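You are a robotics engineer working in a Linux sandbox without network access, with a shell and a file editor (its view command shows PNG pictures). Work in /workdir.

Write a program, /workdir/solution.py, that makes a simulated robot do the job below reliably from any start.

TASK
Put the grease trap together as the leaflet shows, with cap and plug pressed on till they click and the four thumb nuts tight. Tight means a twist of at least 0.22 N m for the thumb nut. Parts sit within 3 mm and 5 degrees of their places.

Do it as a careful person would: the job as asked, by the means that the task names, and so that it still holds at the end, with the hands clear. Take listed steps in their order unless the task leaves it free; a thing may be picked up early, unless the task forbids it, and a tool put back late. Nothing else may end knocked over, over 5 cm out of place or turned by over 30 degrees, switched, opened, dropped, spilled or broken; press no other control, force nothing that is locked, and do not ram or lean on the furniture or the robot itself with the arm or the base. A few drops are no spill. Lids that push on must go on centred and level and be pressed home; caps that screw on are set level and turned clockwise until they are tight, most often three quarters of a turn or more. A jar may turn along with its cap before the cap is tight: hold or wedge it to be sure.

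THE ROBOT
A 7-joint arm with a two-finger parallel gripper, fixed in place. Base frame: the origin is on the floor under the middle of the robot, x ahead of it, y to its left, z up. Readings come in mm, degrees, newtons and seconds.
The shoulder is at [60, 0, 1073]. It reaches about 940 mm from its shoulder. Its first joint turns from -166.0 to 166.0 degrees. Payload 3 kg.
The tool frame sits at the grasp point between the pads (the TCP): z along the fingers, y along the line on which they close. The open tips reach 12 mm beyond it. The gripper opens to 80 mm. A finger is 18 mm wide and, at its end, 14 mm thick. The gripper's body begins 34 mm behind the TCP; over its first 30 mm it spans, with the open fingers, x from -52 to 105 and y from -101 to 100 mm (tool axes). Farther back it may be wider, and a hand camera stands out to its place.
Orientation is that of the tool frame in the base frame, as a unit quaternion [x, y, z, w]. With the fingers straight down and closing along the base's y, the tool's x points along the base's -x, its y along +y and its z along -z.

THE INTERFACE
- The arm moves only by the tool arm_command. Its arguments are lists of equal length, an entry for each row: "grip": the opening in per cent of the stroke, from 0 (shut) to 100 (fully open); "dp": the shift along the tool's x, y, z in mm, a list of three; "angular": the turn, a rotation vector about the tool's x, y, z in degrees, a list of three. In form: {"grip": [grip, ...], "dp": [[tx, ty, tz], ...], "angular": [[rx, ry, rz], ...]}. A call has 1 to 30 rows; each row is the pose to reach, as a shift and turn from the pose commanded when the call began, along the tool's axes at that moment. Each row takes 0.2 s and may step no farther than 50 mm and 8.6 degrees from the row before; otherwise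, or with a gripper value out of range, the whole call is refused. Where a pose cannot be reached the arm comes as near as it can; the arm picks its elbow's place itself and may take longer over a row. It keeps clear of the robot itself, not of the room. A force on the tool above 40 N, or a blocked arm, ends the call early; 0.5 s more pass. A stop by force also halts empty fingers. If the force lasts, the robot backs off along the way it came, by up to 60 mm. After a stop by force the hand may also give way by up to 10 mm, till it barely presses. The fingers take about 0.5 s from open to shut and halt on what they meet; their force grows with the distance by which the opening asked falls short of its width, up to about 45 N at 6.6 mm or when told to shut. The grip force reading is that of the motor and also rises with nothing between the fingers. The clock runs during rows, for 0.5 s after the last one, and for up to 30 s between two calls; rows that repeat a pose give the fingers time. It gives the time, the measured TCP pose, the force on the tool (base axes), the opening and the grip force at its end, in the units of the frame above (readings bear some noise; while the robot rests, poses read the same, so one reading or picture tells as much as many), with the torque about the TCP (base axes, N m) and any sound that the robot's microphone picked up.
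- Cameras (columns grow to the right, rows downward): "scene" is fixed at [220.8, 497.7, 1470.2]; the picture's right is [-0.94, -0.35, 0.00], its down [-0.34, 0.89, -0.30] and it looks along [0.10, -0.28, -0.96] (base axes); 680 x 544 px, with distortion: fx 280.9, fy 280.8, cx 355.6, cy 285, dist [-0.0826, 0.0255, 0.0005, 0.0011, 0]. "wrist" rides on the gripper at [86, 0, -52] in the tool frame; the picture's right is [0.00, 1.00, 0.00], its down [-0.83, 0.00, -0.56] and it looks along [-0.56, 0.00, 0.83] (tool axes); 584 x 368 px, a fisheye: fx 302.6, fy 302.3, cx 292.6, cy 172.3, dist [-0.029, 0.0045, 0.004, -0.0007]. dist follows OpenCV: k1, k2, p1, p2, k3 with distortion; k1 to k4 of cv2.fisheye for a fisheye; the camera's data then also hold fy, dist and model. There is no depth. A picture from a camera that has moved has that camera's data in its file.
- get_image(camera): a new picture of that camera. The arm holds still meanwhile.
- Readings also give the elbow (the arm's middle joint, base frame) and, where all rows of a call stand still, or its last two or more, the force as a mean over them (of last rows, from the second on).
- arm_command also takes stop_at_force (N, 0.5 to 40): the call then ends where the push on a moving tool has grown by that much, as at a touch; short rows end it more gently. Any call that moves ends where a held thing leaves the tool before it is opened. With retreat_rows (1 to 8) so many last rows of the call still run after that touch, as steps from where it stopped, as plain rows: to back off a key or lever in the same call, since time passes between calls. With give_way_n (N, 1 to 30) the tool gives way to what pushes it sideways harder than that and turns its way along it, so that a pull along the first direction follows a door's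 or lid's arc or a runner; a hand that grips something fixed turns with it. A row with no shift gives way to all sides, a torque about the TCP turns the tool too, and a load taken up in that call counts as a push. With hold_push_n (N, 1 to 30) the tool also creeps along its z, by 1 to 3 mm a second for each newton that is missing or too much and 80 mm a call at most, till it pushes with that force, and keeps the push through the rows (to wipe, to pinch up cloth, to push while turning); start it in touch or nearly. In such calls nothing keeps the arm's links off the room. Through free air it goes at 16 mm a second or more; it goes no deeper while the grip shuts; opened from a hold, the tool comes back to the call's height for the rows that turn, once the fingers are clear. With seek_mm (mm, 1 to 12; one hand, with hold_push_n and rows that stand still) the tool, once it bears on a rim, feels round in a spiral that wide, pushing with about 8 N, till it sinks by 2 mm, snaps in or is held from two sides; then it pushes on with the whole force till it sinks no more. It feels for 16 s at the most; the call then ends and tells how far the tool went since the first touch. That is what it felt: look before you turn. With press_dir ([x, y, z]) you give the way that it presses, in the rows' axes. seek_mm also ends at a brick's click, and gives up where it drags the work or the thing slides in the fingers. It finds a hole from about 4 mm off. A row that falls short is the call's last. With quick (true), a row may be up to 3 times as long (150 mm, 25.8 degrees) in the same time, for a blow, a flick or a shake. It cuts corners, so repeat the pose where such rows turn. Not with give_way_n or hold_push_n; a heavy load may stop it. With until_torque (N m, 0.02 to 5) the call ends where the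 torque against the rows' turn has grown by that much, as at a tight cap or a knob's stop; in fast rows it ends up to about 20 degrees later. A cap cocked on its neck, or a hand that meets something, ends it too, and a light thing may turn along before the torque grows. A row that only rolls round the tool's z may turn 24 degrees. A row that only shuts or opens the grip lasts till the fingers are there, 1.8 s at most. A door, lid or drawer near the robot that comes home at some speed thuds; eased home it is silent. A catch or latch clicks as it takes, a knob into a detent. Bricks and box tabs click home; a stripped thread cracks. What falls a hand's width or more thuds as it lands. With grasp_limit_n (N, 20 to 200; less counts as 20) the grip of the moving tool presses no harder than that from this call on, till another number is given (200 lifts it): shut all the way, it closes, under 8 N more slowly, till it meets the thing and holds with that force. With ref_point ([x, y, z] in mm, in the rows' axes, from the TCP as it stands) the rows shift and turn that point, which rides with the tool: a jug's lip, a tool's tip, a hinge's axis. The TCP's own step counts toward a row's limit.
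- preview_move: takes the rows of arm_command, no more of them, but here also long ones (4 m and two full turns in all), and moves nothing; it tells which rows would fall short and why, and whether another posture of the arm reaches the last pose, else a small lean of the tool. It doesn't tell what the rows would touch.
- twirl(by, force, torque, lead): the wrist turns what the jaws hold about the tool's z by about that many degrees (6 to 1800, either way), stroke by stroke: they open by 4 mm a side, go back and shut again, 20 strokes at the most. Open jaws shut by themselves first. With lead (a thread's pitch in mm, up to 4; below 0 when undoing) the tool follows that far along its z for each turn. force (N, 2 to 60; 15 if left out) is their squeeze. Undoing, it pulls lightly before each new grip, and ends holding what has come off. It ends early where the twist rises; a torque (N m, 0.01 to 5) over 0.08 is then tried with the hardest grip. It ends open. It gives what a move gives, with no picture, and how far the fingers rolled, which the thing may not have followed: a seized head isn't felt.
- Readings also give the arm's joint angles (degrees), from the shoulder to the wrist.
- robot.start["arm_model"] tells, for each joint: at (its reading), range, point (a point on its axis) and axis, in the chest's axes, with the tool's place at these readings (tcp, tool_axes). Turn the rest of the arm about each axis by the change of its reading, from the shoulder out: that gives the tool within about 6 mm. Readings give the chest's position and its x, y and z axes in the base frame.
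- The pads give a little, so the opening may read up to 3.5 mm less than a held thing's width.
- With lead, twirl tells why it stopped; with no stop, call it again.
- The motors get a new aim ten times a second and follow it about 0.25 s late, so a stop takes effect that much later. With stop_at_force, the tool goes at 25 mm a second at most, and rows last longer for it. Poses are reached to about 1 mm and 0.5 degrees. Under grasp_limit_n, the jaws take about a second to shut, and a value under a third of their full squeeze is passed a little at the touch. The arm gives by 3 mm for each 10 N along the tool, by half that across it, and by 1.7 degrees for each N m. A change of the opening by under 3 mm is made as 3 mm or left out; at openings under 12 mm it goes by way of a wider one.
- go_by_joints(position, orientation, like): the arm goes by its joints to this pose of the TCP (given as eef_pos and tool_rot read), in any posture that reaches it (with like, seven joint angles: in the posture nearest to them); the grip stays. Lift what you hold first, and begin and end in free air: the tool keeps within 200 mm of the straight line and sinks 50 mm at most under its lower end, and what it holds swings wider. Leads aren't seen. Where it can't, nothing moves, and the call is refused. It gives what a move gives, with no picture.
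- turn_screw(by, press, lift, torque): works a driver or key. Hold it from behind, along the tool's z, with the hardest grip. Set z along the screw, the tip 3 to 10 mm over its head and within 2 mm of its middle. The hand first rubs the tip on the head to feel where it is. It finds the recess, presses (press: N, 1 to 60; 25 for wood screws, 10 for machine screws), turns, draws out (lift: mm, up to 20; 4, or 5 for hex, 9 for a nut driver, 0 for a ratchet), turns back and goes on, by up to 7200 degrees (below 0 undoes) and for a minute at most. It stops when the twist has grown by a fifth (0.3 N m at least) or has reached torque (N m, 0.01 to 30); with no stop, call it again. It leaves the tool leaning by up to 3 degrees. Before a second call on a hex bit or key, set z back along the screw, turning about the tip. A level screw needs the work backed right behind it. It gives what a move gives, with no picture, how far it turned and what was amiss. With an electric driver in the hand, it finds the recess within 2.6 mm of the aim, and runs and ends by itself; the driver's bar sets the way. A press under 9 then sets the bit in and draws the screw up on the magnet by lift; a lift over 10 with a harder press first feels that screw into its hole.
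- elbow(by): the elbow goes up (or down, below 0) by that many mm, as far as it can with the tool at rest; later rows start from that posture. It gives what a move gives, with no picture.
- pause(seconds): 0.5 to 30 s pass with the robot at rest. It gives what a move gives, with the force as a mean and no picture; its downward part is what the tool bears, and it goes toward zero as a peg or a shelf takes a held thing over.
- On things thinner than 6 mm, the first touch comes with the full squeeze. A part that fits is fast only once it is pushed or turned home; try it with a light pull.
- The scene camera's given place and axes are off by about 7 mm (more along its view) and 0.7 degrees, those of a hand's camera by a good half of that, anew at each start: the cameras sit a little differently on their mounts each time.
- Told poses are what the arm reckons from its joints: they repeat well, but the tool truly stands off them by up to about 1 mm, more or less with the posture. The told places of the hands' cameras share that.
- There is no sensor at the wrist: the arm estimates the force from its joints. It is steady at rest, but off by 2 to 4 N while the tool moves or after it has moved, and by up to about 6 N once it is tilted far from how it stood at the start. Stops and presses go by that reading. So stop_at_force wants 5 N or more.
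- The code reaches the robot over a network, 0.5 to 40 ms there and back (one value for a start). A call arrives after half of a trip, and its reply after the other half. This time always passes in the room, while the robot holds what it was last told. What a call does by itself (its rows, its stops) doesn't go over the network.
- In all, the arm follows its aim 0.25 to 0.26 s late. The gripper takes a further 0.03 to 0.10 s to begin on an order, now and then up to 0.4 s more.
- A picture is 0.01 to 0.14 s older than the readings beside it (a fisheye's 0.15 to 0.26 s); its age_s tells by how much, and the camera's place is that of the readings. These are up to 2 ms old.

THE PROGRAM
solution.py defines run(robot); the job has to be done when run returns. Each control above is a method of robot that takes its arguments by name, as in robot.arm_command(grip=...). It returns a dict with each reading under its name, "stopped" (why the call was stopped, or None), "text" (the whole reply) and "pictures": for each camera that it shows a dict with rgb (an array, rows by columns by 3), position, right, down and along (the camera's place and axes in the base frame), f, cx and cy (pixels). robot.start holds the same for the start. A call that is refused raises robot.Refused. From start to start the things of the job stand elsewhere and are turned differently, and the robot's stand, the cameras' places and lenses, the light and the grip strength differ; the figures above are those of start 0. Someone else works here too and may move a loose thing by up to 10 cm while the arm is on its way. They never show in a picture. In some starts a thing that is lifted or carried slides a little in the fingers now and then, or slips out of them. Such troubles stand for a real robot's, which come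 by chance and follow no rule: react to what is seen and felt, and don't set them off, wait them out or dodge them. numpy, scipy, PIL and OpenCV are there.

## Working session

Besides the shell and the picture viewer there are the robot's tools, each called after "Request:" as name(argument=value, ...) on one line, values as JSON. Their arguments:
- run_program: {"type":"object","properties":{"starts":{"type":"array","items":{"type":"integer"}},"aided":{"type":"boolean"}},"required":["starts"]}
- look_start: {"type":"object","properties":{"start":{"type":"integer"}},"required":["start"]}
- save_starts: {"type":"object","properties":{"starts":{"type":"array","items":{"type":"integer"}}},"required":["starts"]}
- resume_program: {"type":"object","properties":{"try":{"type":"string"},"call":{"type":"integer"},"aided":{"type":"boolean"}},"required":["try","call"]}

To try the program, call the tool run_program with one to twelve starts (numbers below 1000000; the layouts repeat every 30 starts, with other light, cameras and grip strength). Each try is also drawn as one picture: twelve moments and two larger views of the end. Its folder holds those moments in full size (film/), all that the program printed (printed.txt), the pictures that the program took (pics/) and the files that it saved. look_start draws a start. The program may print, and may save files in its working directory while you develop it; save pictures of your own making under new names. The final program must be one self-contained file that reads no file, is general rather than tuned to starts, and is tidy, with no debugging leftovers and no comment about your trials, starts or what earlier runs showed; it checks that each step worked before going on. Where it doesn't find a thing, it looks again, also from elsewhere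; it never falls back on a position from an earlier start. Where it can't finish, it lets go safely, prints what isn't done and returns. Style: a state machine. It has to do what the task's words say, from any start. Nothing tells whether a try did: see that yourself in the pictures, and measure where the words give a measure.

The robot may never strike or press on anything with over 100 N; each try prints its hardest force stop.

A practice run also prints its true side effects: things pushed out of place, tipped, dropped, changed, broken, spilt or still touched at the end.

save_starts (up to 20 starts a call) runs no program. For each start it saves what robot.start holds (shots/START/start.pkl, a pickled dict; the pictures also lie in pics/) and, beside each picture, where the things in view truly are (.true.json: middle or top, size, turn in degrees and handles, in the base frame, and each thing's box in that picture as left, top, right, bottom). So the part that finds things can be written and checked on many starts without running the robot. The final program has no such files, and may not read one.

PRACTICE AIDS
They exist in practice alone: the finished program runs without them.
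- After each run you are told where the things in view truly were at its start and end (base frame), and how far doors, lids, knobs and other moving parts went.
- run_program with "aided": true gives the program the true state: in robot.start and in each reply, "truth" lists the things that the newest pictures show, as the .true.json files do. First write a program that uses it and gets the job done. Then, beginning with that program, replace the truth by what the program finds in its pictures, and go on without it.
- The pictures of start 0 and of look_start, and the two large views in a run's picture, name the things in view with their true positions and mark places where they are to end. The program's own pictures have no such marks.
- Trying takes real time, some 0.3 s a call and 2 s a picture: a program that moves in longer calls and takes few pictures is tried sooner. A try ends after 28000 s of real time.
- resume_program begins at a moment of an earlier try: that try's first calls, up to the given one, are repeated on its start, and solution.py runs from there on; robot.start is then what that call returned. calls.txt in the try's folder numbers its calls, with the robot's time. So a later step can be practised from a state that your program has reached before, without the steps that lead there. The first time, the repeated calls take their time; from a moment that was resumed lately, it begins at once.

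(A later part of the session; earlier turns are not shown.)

```bash
cd /workdir && cat src/d_arm.py
```

```text
# ---------------------------------------------------------------- the arm

SHOULDER = np.array([60.0, 0.0, 1073.0])
FINGERS_DOWN = np.diag([-1.0, 1.0, -1.0])
UPPER_ARM, FOREARM = 326.6, 392.8
WRIST_BACK, WRIST_SIDE = 207.0, 88.0    # from the TCP to the point where the wrist joints cross
WRIST_NEAR, WRIST_FAR = 215.0, 716.5    # how far from the shoulder that point can be
SPIN_RANGE = (-113.0, 203.0)            # the hand's heading, counted from straight outwards
STROKE = 80.0
SHORT = "out of reach"                  # what a reply says of a row that fell short


def hand_axes(heading, pitch=0.0, roll=0.0):
    """Fingers down, the camera looking towards heading; pitch swings the tips that way, roll to its left."""
    return yawed(heading) @ turn([roll, 0, 0]) @ turn([0, -pitch, 0]) @ FINGERS_DOWN


def azimuth(p):
    return bearing(p - SHOULDER)


def wrist_distance(pose):
    back = pose[0] - WRIST_BACK * pose[1][:, 2] - SHOULDER
    along = back @ pose[1][:, 2]
    return float(np.hypot(along, np.sqrt(max(back @ back - along ** 2, 0.0)) - WRIST_SIDE))


def to_polar(pose):
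    """A pose as azimuth, radius, height, spin and lean, in which a straight line is a good way to go."""
    angle = azimuth(pose[0])
    axes = yawed(-angle) @ pose[1] @ FINGERS_DOWN
    hinge = np.cross(UP, axes[:, 2])
    size = np.linalg.norm(hinge)
    lean = hinge * np.degrees(np.arctan2(size, axes[2, 2])) / max(size, 1e-9)
    spin = wrap(bearing((turn(-lean) @ axes)[:, 0]), -135.0)
    return np.array([angle, apart(pose[0], SHOULDER), pose[0][2], spin, lean[0], lean[1]])


def from_polar(c):
    p = at_height(SHOULDER, c[2]) + yawed(c[0])[:, 0] * c[1]
    return p, yawed(c[0]) @ turn([c[4], c[5], 0.0]) @ yawed(c[3]) @ FINGERS_DOWN


def in_reach(pose):
    return WRIST_NEAR <= wrist_distance(pose) <= WRIST_FAR and SPIN_RANGE[0] <= to_polar(pose)[3] <= SPIN_RANGE[1]


def drawn_in(pose, limit=WRIST_FAR):
    """The pose, brought just as much nearer to the robot as the arm's length asks for."""
    for _ in range(6):
        excess = wrist_distance(pose) - limit
        if excess <= 0:
            break
        pose = shifted(pose, -yawed(azimuth(pose[0]))[:, 0] * (excess + 0.05))
    return pose


def in_steps(way, step, step_angle):
    """Poses along way(0..1), easing in and out, no farther apart than the steps."""
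    for count in range(1, 400):
        share = np.arange(count + 1) / count
        if count > 3:
            share = 0.4 * share + 0.3 * (1 - np.cos(np.pi * share))
        poses = [way(s) for s in share]
        if all(np.linalg.norm(b[0] - a[0]) <= step and angle_between(a, b) <= step_angle for a, b in zip(poses, poses[1:])):
            break
    return poses[1:]


def straight(a, b, step=40.0, step_angle=8.0):
    swing = rotvec(a[1].T @ b[1])
    return in_steps(lambda s: (a[0] + (b[0] - a[0]) * s, a[1] @ turn(swing * s)), step, step_angle)


def round_the_robot(a, b, step=45.0):
    first, last = to_polar(a), to_polar(b)
    return in_steps(lambda s: drawn_in(from_polar(first + (last - first) * s)) if 0 < s < 1 else (b if s else a), step, 8.2)


class Slipped(Exception):
    """What the jaws held has left them."""


class Arm:
    """Sends poses in the base frame as rows, and keeps track of the pose that is commanded."""

    def __init__(self, robot):
        self.robot = robot
        self.sounds = ""             # what the microphone has picked up
        self.gap = STROKE
        self.least_opening = 0.0     # shut jaws that read less have lost what they held
        self.read(robot.start)
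        self.aim = self.pose

    def read(self, reply):
        self.reply = reply
        self.pose = np.array(reply["eef_pos"], float), Rotation.from_quat(reply["tool_rot"]).as_matrix()
        self.twist = reply["wrist_torque"][2]
        self.opening = reply["opening"]
        self.sounds += str(reply.get("heard") or "")
        return reply

    def send(self, poses, **options):
        """Goes through the poses; tells why it didn't get to the last one, or None."""
        poses = straight(self.aim, poses[0], 48.0, 25.0 if options.get("quick") else 8.4) + poses[1:]
        for first in range(0, len(poses), 30):
            rows = poses[first:first + 30]
            origin, axes = self.aim
            reply = self.read(self.robot.arm_command(
                grip=[100.0 * self.gap / STROKE] * len(rows),
                dp=[(axes.T @ (p - origin)).tolist() for p, _ in rows],
                angular=[rotvec(axes.T @ r).tolist() for _, r in rows], **options))
            stopped = reply["stopped"] or (SHORT if SHORT in reply["text"] else None)
            self.aim = self.pose if stopped or "hold_push_n" in options else rows[-1]
            if self.least_opening and not self.gap and (self.opening < self.least_opening or "left the tool" in str(stopped)):
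                raise Slipped
            if stopped:
                return stopped
        return None

    def straighten(self, height):
        """Brings an elbow that has wandered off to a side back over the arm's line, at a height; tells if it did."""
        joints = self.reply["joint angles"]
        if abs(joints[2]) < 20:
            return False
        self.line(drawn_in(shifted(self.aim, UP * max(height - self.aim[0][2], 0.0))))
        angle, _, _, spin, _, _ = to_polar(self.aim)
        like = [angle, joints[1] * np.cos(np.radians(joints[2])), 0.0, joints[3], 0.0, joints[5], -spin]
        try:
            self.read(self.robot.go_by_joints(position=self.aim[0].tolist(), like=like,
                                              orientation=Rotation.from_matrix(self.aim[1]).as_quat().tolist()))
        except self.robot.Refused:
            self.aim = self.pose
        return True

    def line(self, pose, step=40.0, **options):
        return self.send(straight(self.aim, pose, step), **options)

    def along(self, poses, step, **options):
        """Goes through the poses in rows no longer than the step."""
        rows = []
        for a, b in zip([self.aim] + poses, poses):
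            swing = rotvec(a[1].T @ b[1])
            count = int(max(np.linalg.norm(b[0] - a[0]) / step, np.linalg.norm(swing) / 8.0)) + 1
            rows += [(a[0] + (b[0] - a[0]) * k / count, a[1] @ turn(swing * k / count)) for k in range(1, count + 1)]
        return self.send(rows + rows[-1:], **options)

    def grip(self, gap):
        self.gap = gap
        self.send([self.aim])

    def travel(self, pose, height, step=45.0):
        """Up to the height, round the robot, and down to the pose."""
        lift = drawn_in(shifted(self.aim, UP * max(height - self.aim[0][2], 0.0)))
        above = drawn_in(shifted(pose, UP * max(height - pose[0][2], 0.0)))
        poses = []
        for a, b, way in ((self.aim, lift, straight), (lift, above, round_the_robot), (above, pose, straight)):
            if np.linalg.norm(a[0] - b[0]) > 0.2 or not np.allclose(a[1], b[1], atol=2e-3):
                poses += way(a, b, step)
        return self.send(poses + [pose] * 2)
```

Request:
run_program(starts=[132,142,127,131,134,136,137,141,144,149,124,130], aided=true)

```text
start 132: the program ran to its end; ended at 1436 s after 617 calls; force stops 0; side effects: none; picture: runs/027_start132/film.png
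truly, at the start (base frame, mm): grease trap middle [517.0, 453.0, 828.0], turned -50.0 degrees; screen plate middle [874.0, 334.0, 817.0], turned -40.0 degrees; weir plate middle [825.0, 276.0, 817.0], turned -40.0 degrees; scum plate middle [849.0, 305.0, 817.0], turned -40.0 degrees; strainer basket middle [754.0, 221.0, 779.0], turned 39.0 degrees; dip pipe middle [682.0, 41.0, 799.0], turned -114.0 degrees; trap lid middle [257.0, 669.0, 756.0], turned -138.0 degrees; nylon washer middle [367.0, 285.0, 744.0], turned 173.0 degrees; nylon washer middle [590.0, 170.0, 744.0], turned 123.0 degrees; nylon washer middle [458.0, 234.0, 744.0], turned 42.0 degrees; nylon washer middle [748.0, 97.0, 744.0], turned 5.0 degrees; pipe cap middle [603.0, 72.0, 753.0], turned -59.0 degrees; sampling plug middle [652.0, 145.0, 752.0], turned 167.0 degrees; thumb nut middle [253.0, 443.0, 753.0], turned 148.0 degrees; thumb nut middle [303.0, 402.0, 753.0], turned 131.0 degrees; thumb nut middle [343.0, 353.0, 753.0], turned 128.0 degrees
truly, at the end (base frame, mm): grease trap middle [516.0, 452.0, 828.0], turned -49.0 degrees; trap lid middle [517.0, 451.0, 908.0], turned -49.0 degrees; nylon washer middle [539.0, 576.0, 901.0], turned -177.0 degrees; nylon washer middle [494.0, 328.0, 901.0], turned 149.0 degrees; nylon washer middle [390.0, 449.0, 901.0], turned 60.0 degrees; nylon washer middle [643.0, 455.0, 901.0], turned 37.0 degrees; sampling plug middle [459.0, 518.0, 903.0], turned -135.0 degrees; thumb nut middle [538.0, 576.0, 919.0], turned -3.0 degrees; thumb nut middle [494.0, 327.0, 919.0], turned -14.0 degrees; thumb nut middle [643.0, 455.0, 919.0], turned -92.0 degrees; thumb nut middle [390.0, 449.0, 919.0], turned -57.0 degrees
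SUMMARY 2558 r 1435.7 s back_off:plug left 0

start 142: the program ran to its end; ended at 1813 s after 772 calls; force stops 0; side effects: none; picture: runs/027_start142/film.png
truly, at the start (base frame, mm): grease trap middle [410.0, 581.0, 828.0], turned -45.0 degrees; screen plate middle [673.0, 410.0, 817.0], turned -45.0 degrees; weir plate middle [620.0, 356.0, 817.0], turned -45.0 degrees; scum plate middle [647.0, 383.0, 817.0], turned -45.0 degrees; strainer basket middle [569.0, 295.0, 779.0], turned 45.0 degrees; dip pipe middle [560.0, 99.0, 799.0], turned 133.0 degrees; trap lid middle [111.0, 770.0, 756.0], turned -139.0 degrees; nylon washer middle [363.0, 408.0, 744.0], turned -57.0 degrees; nylon washer middle [348.0, 313.0, 744.0], turned 119.0 degrees; nylon washer middle [668.0, 198.0, 744.0], turned -79.0 degrees; nylon washer middle [670.0, 588.0, 744.0], turned 76.0 degrees; pipe cap middle [476.0, 243.0, 753.0], turned 126.0 degrees; sampling plug middle [393.0, 356.0, 752.0], turned -4.0 degrees; thumb nut middle [170.0, 494.0, 753.0], turned -35.0 degrees; thumb nut middle [240.0, 520.0, 753.0], turned 13.0 degrees; thumb nut middle [297.0, 431.0, 753.0], turned -101.0 degrees
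truly, at the end (base frame, mm): grease trap middle [409.0, 581.0, 828.0], turned -45.0 degrees; trap lid middle [409.0, 582.0, 908.0], turned -45.0 degrees; nylon washer middle [535.0, 595.0, 901.0], turned -47.0 degrees; nylon washer middle [398.0, 456.0, 901.0], turned 126.0 degrees; nylon washer middle [421.0, 707.0, 901.0], turned -35.0 degrees; nylon washer middle [283.0, 568.0, 901.0], turned 38.0 degrees; sampling plug middle [347.0, 644.0, 903.0], turned -98.0 degrees; thumb nut middle [421.0, 707.0, 919.0], turned 110.0 degrees; thumb nut middle [283.0, 568.0, 919.0], turned -173.0 degrees; thumb nut middle [397.0, 455.0, 919.0], turned 62.0 degrees; thumb nut middle [535.0, 595.0, 919.0], turned 145.0 degrees
SUMMARY 2948 r 1812.8 s lost:basket tow:dip lost:plug set_down:plug set_down:plug draw_out:washer set_down:washer left 0

start 127: the program ran to its end; ended at 1392 s after 606 calls; force stops 0; side effects: none; picture: runs/027_start127/film.png
truly, at the start (base frame, mm): grease trap middle [371.0, 558.0, 828.0], turned -46.0 degrees; screen plate middle [721.0, 473.0, 817.0], turned -44.0 degrees; weir plate middle [669.0, 418.0, 817.0], turned -44.0 degrees; scum plate middle [695.0, 446.0, 817.0], turned -44.0 degrees; strainer basket middle [544.0, 347.0, 779.0], turned 25.0 degrees; dip pipe middle [453.0, 168.0, 799.0], turned -27.0 degrees; trap lid middle [104.0, 756.0, 756.0], turned -124.0 degrees; nylon washer middle [217.0, 503.0, 744.0], turned 34.0 degrees; nylon washer middle [562.0, 143.0, 744.0], turned -34.0 degrees; nylon washer middle [418.0, 312.0, 744.0], turned 86.0 degrees; nylon washer middle [182.0, 433.0, 744.0], turned 7.0 degrees; pipe cap middle [676.0, 257.0, 753.0], turned 119.0 degrees; sampling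 plug middle [282.0, 432.0, 752.0], turned -41.0 degrees; thumb nut middle [323.0, 365.0, 753.0], turned 50.0 degrees; thumb nut middle [116.0, 521.0, 753.0], turned 160.0 degrees; thumb nut middle [462.0, 263.0, 753.0], turned -98.0 degrees
truly, at the end (base frame, mm): grease trap middle [371.0, 558.0, 828.0], turned -46.0 degrees; trap lid middle [370.0, 558.0, 908.0], turned -46.0 degrees; nylon washer middle [245.0, 549.0, 901.0], turned 63.0 degrees; nylon washer middle [356.0, 433.0, 901.0], turned 6.0 degrees; nylon washer middle [386.0, 685.0, 901.0], turned 89.0 degrees; nylon washer middle [497.0, 569.0, 901.0], turned -12.0 degrees; sampling plug middle [309.0, 621.0, 903.0], turned 0.0 degrees; thumb nut middle [245.0, 548.0, 919.0], turned -132.0 degrees; thumb nut middle [386.0, 684.0, 919.0], turned -63.0 degrees; thumb nut middle [497.0, 569.0, 919.0], turned 77.0 degrees; thumb nut middle [356.0, 433.0, 919.0], turned 8.0 degrees
SUMMARY 2422 r 1391.6 s  left 0

start 131: the program ran to its end; ended at 1429 s after 623 calls; force stops 0; side effects: none; picture: runs/027_start131/film.png
truly, at the start (base frame, mm): grease trap middle [368.0, 559.0, 828.0], turned -45.0 degrees; screen plate middle [703.0, 485.0, 817.0], turned -54.0 degrees; weir plate middle [641.0, 440.0, 817.0], turned -54.0 degrees; scum plate middle [672.0, 462.0, 817.0], turned -54.0 degrees; strainer basket middle [541.0, 357.0, 779.0], turned 67.0 degrees; dip pipe middle [514.0, 164.0, 799.0], turned 40.0 degrees; trap lid middle [44.0, 778.0, 756.0], turned 84.0 degrees; nylon washer middle [62.0, 511.0, 744.0], turned 131.0 degrees; nylon washer middle [251.0, 369.0, 744.0], turned -129.0 degrees; nylon washer middle [288.0, 410.0, 744.0], turned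 143.0 degrees; nylon washer middle [675.0, 298.0, 744.0], turned 141.0 degrees; pipe cap middle [388.0, 253.0, 753.0], turned 145.0 degrees; sampling plug middle [478.0, 258.0, 752.0], turned 117.0 degrees; thumb nut middle [103.0, 548.0, 753.0], turned 135.0 degrees; thumb nut middle [145.0, 508.0, 753.0], turned -167.0 degrees; thumb nut middle [218.0, 471.0, 753.0], turned 144.0 degrees
truly, at the end (base frame, mm): grease trap middle [366.0, 557.0, 828.0], turned -44.0 degrees; trap lid middle [366.0, 557.0, 908.0], turned -44.0 degrees; nylon washer middle [355.0, 432.0, 901.0], turned 117.0 degrees; nylon washer middle [378.0, 684.0, 901.0], turned -127.0 degrees; nylon washer middle [240.0, 544.0, 901.0], turned 164.0 degrees; nylon washer middle [492.0, 572.0, 901.0], turned 168.0 degrees; sampling plug middle [303.0, 619.0, 903.0], turned 159.0 degrees; thumb nut middle [377.0, 683.0, 919.0], turned -144.0 degrees; thumb nut middle [354.0, 431.0, 919.0], turned -12.0 degrees; thumb nut middle [492.0, 571.0, 919.0], turned -68.0 degrees; thumb nut middle [240.0, 543.0, 919.0], turned 62.0 degrees
SUMMARY 2581 r 1429.3 s  left 0

start 134: the program ran to its end; ended at 1513 s after 670 calls; force stops 0; side effects: none; picture: runs/027_start134/film.png
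truly, at the start (base frame, mm): grease trap middle [400.0, 585.0, 828.0], turned -43.0 degrees; screen plate middle [678.0, 441.0, 817.0], turned -61.0 degrees; weir plate middle [612.0, 404.0, 817.0], turned -61.0 degrees; scum plate middle [645.0, 422.0, 817.0], turned -61.0 degrees; strainer basket middle [558.0, 326.0, 779.0], turned 45.0 degrees; dip pipe middle [695.0, 269.0, 799.0], turned -35.0 degrees; trap lid middle [132.0, 778.0, 756.0], turned -42.0 degrees; nylon washer middle [305.0, 395.0, 744.0], turned 117.0 degrees; nylon washer middle [384.0, 277.0, 744.0], turned 59.0 degrees; nylon washer middle [478.0, 280.0, 744.0], turned 46.0 degrees; nylon washer middle [489.0, 200.0, 744.0], turned -142.0 degrees; pipe cap middle [594.0, 119.0, 753.0], turned 44.0 degrees; sampling plug middle [426.0, 311.0, 752.0], turned -38.0 degrees; thumb nut middle [118.0, 570.0, 753.0], turned -40.0 degrees; thumb nut middle [263.0, 488.0, 753.0], turned 145.0 degrees; thumb nut middle [360.0, 354.0, 753.0], turned 73.0 degrees
truly, at the end (base frame, mm): grease trap middle [400.0, 584.0, 828.0], turned -43.0 degrees; trap lid middle [401.0, 583.0, 908.0], turned -43.0 degrees; nylon washer middle [525.0, 602.0, 901.0], turned 103.0 degrees; nylon washer middle [408.0, 710.0, 901.0], turned 83.0 degrees; nylon washer middle [274.0, 567.0, 901.0], turned 92.0 degrees; nylon washer middle [391.0, 458.0, 901.0], turned -113.0 degrees; sampling plug middle [336.0, 643.0, 903.0], turned 14.0 degrees; thumb nut middle [408.0, 710.0, 919.0], turned 53.0 degrees; thumb nut middle [274.0, 567.0, 919.0], turned -29.0 degrees; thumb nut middle [391.0, 458.0, 919.0], turned -125.0 degrees; thumb nut middle [525.0, 601.0, 919.0], turned 162.0 degrees
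SUMMARY 2494 r 1513.4 s set_down:washer back_off:washer left 0

start 136: the program ran to its end; ended at 99 s after 59 calls; force stops 0; side effects: none; picture: runs/027_start136/film.png
truly, at the start (base frame, mm): grease trap middle [530.0, 460.0, 828.0], turned -45.0 degrees; screen plate middle [819.0, 332.0, 817.0], turned -59.0 degrees; weir plate middle [754.0, 293.0, 817.0], turned -59.0 degrees; scum plate middle [787.0, 313.0, 817.0], turned -59.0 degrees; strainer basket middle [744.0, 123.0, 779.0], turned -151.0 degrees; dip pipe middle [448.0, 222.0, 799.0], turned -147.0 degrees; trap lid middle [206.0, 688.0, 756.0], turned -138.0 degrees; nylon washer middle [430.0, 345.0, 744.0], turned 25.0 degrees; nylon washer middle [607.0, 211.0, 744.0], turned 132.0 degrees; nylon washer middle [501.0, 285.0, 744.0], turned -138.0 degrees; nylon washer middle [558.0, 196.0, 744.0], turned 153.0 degrees; pipe cap middle [649.0, 264.0, 753.0], turned 166.0 degrees; sampling plug middle [572.0, 115.0, 752.0], turned 152.0 degrees; thumb nut middle [245.0, 449.0, 753.0], turned -23.0 degrees; thumb nut middle [321.0, 459.0, 753.0], turned 38.0 degrees; thumb nut middle [339.0, 357.0, 753.0], turned -97.0 degrees
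truly, at the end (base frame, mm): grease trap middle [530.0, 460.0, 828.0], turned -45.0 degrees; screen plate middle [819.0, 332.0, 817.0], turned -59.0 degrees; weir plate middle [754.0, 293.0, 817.0], turned -59.0 degrees; scum plate middle [787.0, 313.0, 817.0], turned -59.0 degrees; strainer basket middle [744.0, 123.0, 779.0], turned -151.0 degrees; dip pipe middle [448.0, 222.0, 799.0], turned -147.0 degrees; trap lid middle [206.0, 688.0, 756.0], turned -138.0 degrees; nylon washer middle [430.0, 345.0, 744.0], turned 25.0 degrees; nylon washer middle [607.0, 211.0, 744.0], turned 132.0 degrees; nylon washer middle [501.0, 285.0, 744.0], turned -138.0 degrees; nylon washer middle [558.0, 196.0, 744.0], turned 153.0 degrees; pipe cap middle [649.0, 264.0, 753.0], turned 166.0 degrees; sampling plug middle [572.0, 115.0, 752.0], turned 152.0 degrees; thumb nut middle [245.0, 449.0, 753.0], turned -23.0 degrees; thumb nut middle [321.0, 459.0, 753.0], turned 38.0 degrees; thumb nut middle [339.0, 357.0, 753.0], turned -97.0 degrees
SUMMARY 79 r 99.2 s STUCK:Stuck("the trap isn't to be seen") left 0

start 137: the program ran to its end; ended at 1436 s after 647 calls; force stops 0; side effects: none; picture: runs/027_start137/film.png
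truly, at the start (base frame, mm): grease trap middle [437.0, 478.0, 828.0], turned -46.0 degrees; screen plate middle [772.0, 338.0, 817.0], turned -68.0 degrees; weir plate middle [702.0, 309.0, 817.0], turned -68.0 degrees; scum plate middle [737.0, 323.0, 817.0], turned -68.0 degrees; strainer basket middle [645.0, 173.0, 779.0], turned 33.0 degrees; dip pipe middle [408.0, 260.0, 799.0], turned 160.0 degrees; trap lid middle [75.0, 720.0, 756.0], turned 49.0 degrees; nylon washer middle [359.0, 341.0, 744.0], turned -119.0 degrees; nylon washer middle [564.0, 89.0, 744.0], turned 122.0 degrees; nylon washer middle [338.0, 247.0, 744.0], turned -124.0 degrees; nylon washer middle [588.0, 295.0, 744.0], turned 67.0 degrees; pipe cap middle [507.0, 147.0, 753.0], turned 107.0 degrees; sampling plug middle [460.0, 227.0, 752.0], turned 129.0 degrees; thumb nut middle [173.0, 462.0, 753.0], turned 107.0 degrees; thumb nut middle [223.0, 422.0, 753.0], turned 40.0 degrees; thumb nut middle [295.0, 395.0, 753.0], turned -23.0 degrees
truly, at the end (base frame, mm): grease trap middle [437.0, 478.0, 828.0], turned -45.0 degrees; trap lid middle [436.0, 477.0, 908.0], turned -45.0 degrees; nylon washer middle [311.0, 465.0, 901.0], turned -106.0 degrees; nylon washer middle [431.0, 344.0, 907.0], turned 98.0 degrees; nylon washer middle [449.0, 604.0, 901.0], turned -109.0 degrees; nylon washer middle [563.0, 490.0, 901.0], turned -8.0 degrees; sampling plug middle [374.0, 539.0, 903.0], turned 170.0 degrees; thumb nut middle [424.0, 352.0, 919.0], turned -159.0 degrees; thumb nut middle [563.0, 490.0, 919.0], turned -178.0 degrees; thumb nut middle [311.0, 465.0, 919.0], turned 158.0 degrees; thumb nut middle [450.0, 603.0, 919.0], turned -61.0 degrees
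SUMMARY 2512 r 1436.4 s  left 0

start 141: the program ran to its end; ended at 1500 s after 642 calls; force stops 0; side effects: none; picture: runs/027_start141/film.png
truly, at the start (base frame, mm): grease trap middle [354.0, 566.0, 828.0], turned -45.0 degrees; screen plate middle [665.0, 477.0, 817.0], turned -15.0 degrees; weir plate middle [645.0, 403.0, 817.0], turned -15.0 degrees; scum plate middle [655.0, 440.0, 817.0], turned -15.0 degrees; strainer basket middle [516.0, 359.0, 779.0], turned 39.0 degrees; dip pipe middle [540.0, 158.0, 799.0], turned 58.0 degrees; trap lid middle [37.0, 781.0, 756.0], turned -46.0 degrees; nylon washer middle [427.0, 290.0, 744.0], turned -59.0 degrees; nylon washer middle [251.0, 372.0, 744.0], turned -116.0 degrees; nylon washer middle [260.0, 442.0, 744.0], turned -9.0 degrees; nylon washer middle [579.0, 75.0, 744.0], turned -49.0 degrees; pipe cap middle [397.0, 235.0, 753.0], turned -58.0 degrees; sampling plug middle [626.0, 190.0, 752.0], turned 134.0 degrees; thumb nut middle [99.0, 563.0, 753.0], turned -178.0 degrees; thumb nut middle [133.0, 504.0, 753.0], turned 106.0 degrees; thumb nut middle [175.0, 429.0, 753.0], turned 126.0 degrees
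truly, at the end (base frame, mm): grease trap middle [353.0, 565.0, 828.0], turned -44.0 degrees; trap lid middle [353.0, 565.0, 908.0], turned -44.0 degrees; nylon washer middle [364.0, 691.0, 901.0], turned -31.0 degrees; nylon washer middle [479.0, 580.0, 901.0], turned -81.0 degrees; nylon washer middle [228.0, 551.0, 901.0], turned 32.0 degrees; nylon washer middle [342.0, 440.0, 901.0], turned -1.0 degrees; sampling plug middle [290.0, 627.0, 903.0], turned -174.0 degrees; thumb nut middle [227.0, 551.0, 919.0], turned 0.0 degrees; thumb nut middle [364.0, 691.0, 919.0], turned -95.0 degrees; thumb nut middle [342.0, 439.0, 919.0], turned -81.0 degrees; thumb nut middle [479.0, 580.0, 919.0], turned -66.0 degrees
SUMMARY 2616 r 1500.4 s back_off:basket left 0

start 144: the program ran to its end; ended at 1642 s after 673 calls; force stops 1, the hardest at 40 N; side effects: none; picture: runs/027_start144/film.png
truly, at the start (base frame, mm): grease trap middle [460.0, 460.0, 828.0], turned -45.0 degrees; screen plate middle [748.0, 285.0, 817.0], turned -47.0 degrees; weir plate middle [693.0, 233.0, 817.0], turned -47.0 degrees; scum plate middle [720.0, 259.0, 817.0], turned -47.0 degrees; strainer basket middle [576.0, 188.0, 779.0], turned 44.0 degrees; dip pipe middle [609.0, 321.0, 799.0], turned -136.0 degrees; trap lid middle [196.0, 630.0, 756.0], turned -127.0 degrees; nylon washer middle [523.0, 81.0, 744.0], turned 58.0 degrees; nylon washer middle [313.0, 255.0, 744.0], turned 80.0 degrees; nylon washer middle [612.0, 44.0, 744.0], turned -4.0 degrees; nylon washer middle [720.0, 119.0, 744.0], turned 86.0 degrees; pipe cap middle [673.0, 486.0, 753.0], turned -32.0 degrees; sampling plug middle [450.0, 238.0, 752.0], turned 148.0 degrees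; thumb nut middle [251.0, 431.0, 753.0], turned 127.0 degrees; thumb nut middle [207.0, 366.0, 753.0], turned -21.0 degrees; thumb nut middle [323.0, 340.0, 753.0], turned -161.0 degrees
truly, at the end (base frame, mm): grease trap middle [459.0, 459.0, 828.0], turned -45.0 degrees; trap lid middle [458.0, 459.0, 908.0], turned -45.0 degrees; nylon washer middle [471.0, 585.0, 901.0], turned 102.0 degrees; nylon washer middle [446.0, 334.0, 901.0], turned 77.0 degrees; nylon washer middle [584.0, 472.0, 901.0], turned 33.0 degrees; nylon washer middle [333.0, 446.0, 901.0], turned 138.0 degrees; sampling plug middle [395.0, 521.0, 903.0], turned -18.0 degrees; thumb nut middle [333.0, 446.0, 919.0], turned -58.0 degrees; thumb nut middle [471.0, 585.0, 919.0], turned 118.0 degrees; thumb nut middle [446.0, 333.0, 919.0], turned -26.0 degrees; thumb nut middle [585.0, 472.0, 919.0], turned -58.0 degrees
SUMMARY 3068 r 1641.9 s lost:plug set_down:plug set_down:plug left 0

start 149: the program ran to its end; ended at 1440 s after 609 calls; force stops 0; side effects: none; picture: runs/027_start149/film.png
truly, at the start (base frame, mm): grease trap middle [707.0, 102.0, 828.0], turned -90.0 degrees; screen plate middle [809.0, -163.0, 817.0], turned -91.0 degrees; weir plate middle [733.0, -163.0, 817.0], turned -91.0 degrees; scum plate middle [771.0, -163.0, 817.0], turned -91.0 degrees; strainer basket middle [607.0, -204.0, 779.0], turned -17.0 degrees; dip pipe middle [662.0, -348.0, 799.0], turned 14.0 degrees; trap lid middle [635.0, 490.0, 756.0], turned -11.0 degrees; nylon washer middle [614.0, 318.0, 744.0], turned 17.0 degrees; nylon washer middle [487.0, -9.0, 744.0], turned -96.0 degrees; nylon washer middle [529.0, 44.0, 744.0], turned 153.0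 degrees; nylon washer middle [487.0, 106.0, 744.0], turned 178.0 degrees; pipe cap middle [489.0, -251.0, 753.0], turned -84.0 degrees; sampling plug middle [505.0, -175.0, 752.0], turned 87.0 degrees; thumb nut middle [491.0, 310.0, 753.0], turned -28.0 degrees; thumb nut middle [530.0, 211.0, 753.0], turned -152.0 degrees; thumb nut middle [552.0, 117.0, 753.0], turned -69.0 degrees
truly, at the end (base frame, mm): grease trap middle [705.0, 103.0, 828.0], turned -90.0 degrees; trap lid middle [705.0, 104.0, 908.0], turned -90.0 degrees; nylon washer middle [608.0, 183.0, 901.0], turned 58.0 degrees; nylon washer middle [803.0, 23.0, 901.0], turned -74.0 degrees; nylon washer middle [607.0, 23.0, 901.0], turned 150.0 degrees; nylon washer middle [803.0, 183.0, 901.0], turned 178.0 degrees; sampling plug middle [705.0, 192.0, 903.0], turned 152.0 degrees; thumb nut middle [803.0, 182.0, 919.0], turned 93.0 degrees; thumb nut middle [607.0, 23.0, 919.0], turned -1.0 degrees; thumb nut middle [607.0, 183.0, 919.0], turned 112.0 degrees; thumb nut middle [803.0, 22.0, 919.0], turned 84.0 degrees
SUMMARY 2662 r 1439.8 s  left 0

start 124: the program ran to its end; ended at 1695 s after 763 calls; force stops 0; side effects: none; picture: runs/027_start124/film.png
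truly, at the start (base frame, mm): grease trap middle [352.0, 644.0, 828.0], turned -45.0 degrees; screen plate middle [681.0, 507.0, 817.0], turned -16.0 degrees; weir plate middle [660.0, 434.0, 817.0], turned -16.0 degrees; scum plate middle [670.0, 470.0, 817.0], turned -16.0 degrees; strainer basket middle [495.0, 370.0, 779.0], turned 148.0 degrees; dip pipe middle [637.0, 275.0, 799.0], turned -125.0 degrees; trap lid middle [19.0, 797.0, 756.0], turned -37.0 degrees; nylon washer middle [201.0, 531.0, 744.0], turned -136.0 degrees; nylon washer middle [310.0, 387.0, 744.0], turned -51.0 degrees; nylon washer middle [138.0, 625.0, 744.0], turned -75.0 degrees; nylon washer middle [279.0, 510.0, 744.0], turned 114.0 degrees; pipe cap middle [527.0, 225.0, 753.0], turned -178.0 degrees; sampling plug middle [333.0, 318.0, 752.0], turned -174.0 degrees; thumb nut middle [209.0, 848.0, 753.0], turned -121.0 degrees; thumb nut middle [126.0, 552.0, 753.0], turned 109.0 degrees; thumb nut middle [312.0, 458.0, 753.0], turned -60.0 degrees
truly, at the end (base frame, mm): grease trap middle [354.0, 644.0, 828.0], turned -44.0 degrees; trap lid middle [354.0, 646.0, 908.0], turned -44.0 degrees; nylon washer middle [365.0, 770.0, 901.0], turned -169.0 degrees; nylon washer middle [343.0, 519.0, 901.0], turned -37.0 degrees; nylon washer middle [479.0, 660.0, 901.0], turned -41.0 degrees; nylon washer middle [228.0, 630.0, 901.0], turned 129.0 degrees; sampling plug middle [290.0, 707.0, 903.0], turned -150.0 degrees; thumb nut middle [228.0, 630.0, 919.0], turned -106.0 degrees; thumb nut middle [364.0, 771.0, 919.0], turned 113.0 degrees; thumb nut middle [479.0, 659.0, 919.0], turned 36.0 degrees; thumb nut middle [343.0, 518.0, 919.0], turned -99.0 degrees
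SUMMARY 2977 r 1694.9 s draw_out:washer set_down:washer draw_out:washer set_down:washer set_down:thumb left 0

start 130: the program ran to its end; ended at 2260 s after 954 calls; force stops 0; side effects: none; picture: runs/027_start130/film.png
truly, at the start (base frame, mm): grease trap middle [549.0, 516.0, 828.0], turned -45.0 degrees; screen plate middle [858.0, 389.0, 817.0], turned -17.0 degrees; weir plate middle [836.0, 316.0, 817.0], turned -17.0 degrees; scum plate middle [847.0, 353.0, 817.0], turned -17.0 degrees; strainer basket middle [700.0, 281.0, 779.0], turned 39.0 degrees; dip pipe middle [638.0, 172.0, 799.0], turned 167.0 degrees; trap lid middle [229.0, 731.0, 756.0], turned -119.0 degrees; nylon washer middle [618.0, 258.0, 744.0], turned -144.0 degrees; nylon washer middle [630.0, 96.0, 744.0], turned 132.0 degrees; nylon washer middle [404.0, 334.0, 744.0], turned -81.0 degrees; nylon washer middle [454.0, 399.0, 744.0], turned 179.0 degrees; pipe cap middle [534.0, 214.0, 753.0], turned -82.0 degrees; sampling plug middle [770.0, 170.0, 752.0], turned 163.0 degrees; thumb nut middle [347.0, 476.0, 753.0], turned 61.0 degrees; thumb nut middle [273.0, 512.0, 753.0], turned -174.0 degrees; thumb nut middle [404.0, 431.0, 753.0], turned -12.0 degrees
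truly, at the end (base frame, mm): grease trap middle [549.0, 516.0, 828.0], turned -45.0 degrees; screen plate middle [516.0, 548.0, 817.0], turned 45.0 degrees; weir plate middle [568.0, 489.0, 814.0], turned 93.0 degrees; scum plate middle [631.0, 438.0, 824.0], turned 135.0 degrees; strainer basket middle [484.0, 580.0, 845.0], turned -45.0 degrees; dip pipe middle [728.0, 452.0, 758.0], turned 173.0 degrees; trap lid middle [229.0, 731.0, 756.0], turned -119.0 degrees; nylon washer middle [618.0, 259.0, 744.0], turned -144.0 degrees; nylon washer middle [630.0, 96.0, 744.0], turned 132.0 degrees; nylon washer middle [404.0, 334.0, 744.0], turned -81.0 degrees; nylon washer middle [454.0, 399.0, 744.0], turned 179.0 degrees; pipe cap middle [534.0, 214.0, 753.0], turned -82.0 degrees; sampling plug middle [778.0, 147.0, 752.0], turned 148.0 degrees; thumb nut middle [347.0, 476.0, 753.0], turned 61.0 degrees; thumb nut middle [273.0, 512.0, 753.0], turned -174.0 degrees; thumb nut middle [404.0, 431.0, 753.0], turned -12.0 degrees
SUMMARY 2275 r 2259.6 s lost:weir retake:weir search:weir search:weir search:weir search:weir STUCK:Stuck('3 attempts to search for it have failed') draw_out:scum draw_out:scum draw_out:scum draw_out:scum draw_out:scum lost:scum retake:scum search:scum search:scum search:scum STUCK:Stuck("the arm's way is blocked") draw_out:dip draw_out:dip set_down:dip lost:dip set_down:dip set_down:dip set_down:dip set_down:dip set_down:dip set_down:dip set_down:dip search:dip back_off:dip back_off:dip back_off:dip back_off:dip search:dip back_off:dip back_off:dip STUCK:Stuck('30 attempts to find it have failed') left 12
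```

```bash
cd /workdir && cat runs/027_start136/log.txt | cut -c1-220 | head -120
```

```text
[0s c1 0r] survey  
    look v001_survey [  -4.1  364.3 1079.9] spin -0 err [ 0.1 -0.1 -0.1] q3 3.8
    look v002_survey [ 186.8  347.7 1079.8] spin 0 err [ 0.3  0.  -0.2] q3 -7.4
    look v003_survey [ 343.2  236.9 1080.1] spin -0 err [-0.2 -0.9  0.1] q3 -18.8
    look v004_survey [ 424.1   64.3 1080.3] spin 0 err [-0.3  0.1  0.3] q3 0.1
    look v005_survey [ 407.4 -126.8 1079.9] spin 0 err [-0.3 -0.3 -0.1] q3 -11.4
[16s c14 15r] calibrate  
    look v006_calibrate [ 155.4  330.8 1060.1] spin 100 err [-0.1  0.1  0.1] q3 5.7
    look v007_calibrate [  36.1  343.3 1060.1] spin -100 err [-0.1 -0.1  0.1] q3 3.3
    look v008_calibrate [  88.9  277.5 1060. ] spin -0 err [-0.6  0.1  0. ] q3 -18.9
    look v009_calibrate [ 95.7 337.3 965.4] spin 0 err [-0.1  0.3  0.4] q3 2.1
      fit calibrate [-4.4  0.4  0.   0.   0.  -0.6] sup 0.10 shown 0.93 [-0.24, -0.36, -9.78, 0.11, -0.43, -0.11]
      fit calibrate [-3.   0.3  0.   0.   0.   1.2] sup 0.08 shown 0.92 [-1.37, -0.01, -0.93, -0.03, -0.33, -0.11]
    look v010_calibrate [ 165.7  329.8 1059.7] spin 102 err [ 0.2  0.2 -0.3] q3 0.4
      fit track_trap [ 0.1 -0.1  0.   0.   0.  -0. ] sup 0.02 shown 0.99
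    look v011_calibrate [  31.8  308.9 1100.2] spin -72 err [-0.1  0.3  0.2] q3 5.9
      fit track_trap [ 0.1 -3.5  0.   0.   0.   0.1] sup 0.09 shown 1.00
    look v012_calibrate [ 140.1  282.5 1100.3] spin 55 err [ 0.3 -0.1  0.3] q3 3.6
      fit track_trap [-0.  -0.5  0.   0.   0.  -0.2] sup 0.31 shown 1.00
    look v013_calibrate [ 150.2  381.2 1100.2] spin 142 err [-0.1  0.2  0.2] q3 -12.4
      fit track_trap [ 0.6 -0.7  0.   0.   0.  -0. ] sup 0.05 shown 1.00
    look v014_calibrate [  54.7  280.7 1099.7] spin -37 err [ 0.1  0.2 -0.3] q3 2.3
      fit track_trap [-0.1  1.3  0.   0.   0.  -0.1] sup 0.10 shown 1.00
    look v015_calibrate [ 103.2  406.7 1099.8] spin 180 err [-0.   0.1 -0.2] q3 -0.5
      fit track_trap [-0.1 -0.1  0.   0.   0.  -0. ] sup 0.01 shown 1.00
Not finished: the trap isn't to be seen. Still to do: everything.
SUMMARY 79 r 99.2 s STUCK:Stuck("the trap isn't to be seen") left 0
```

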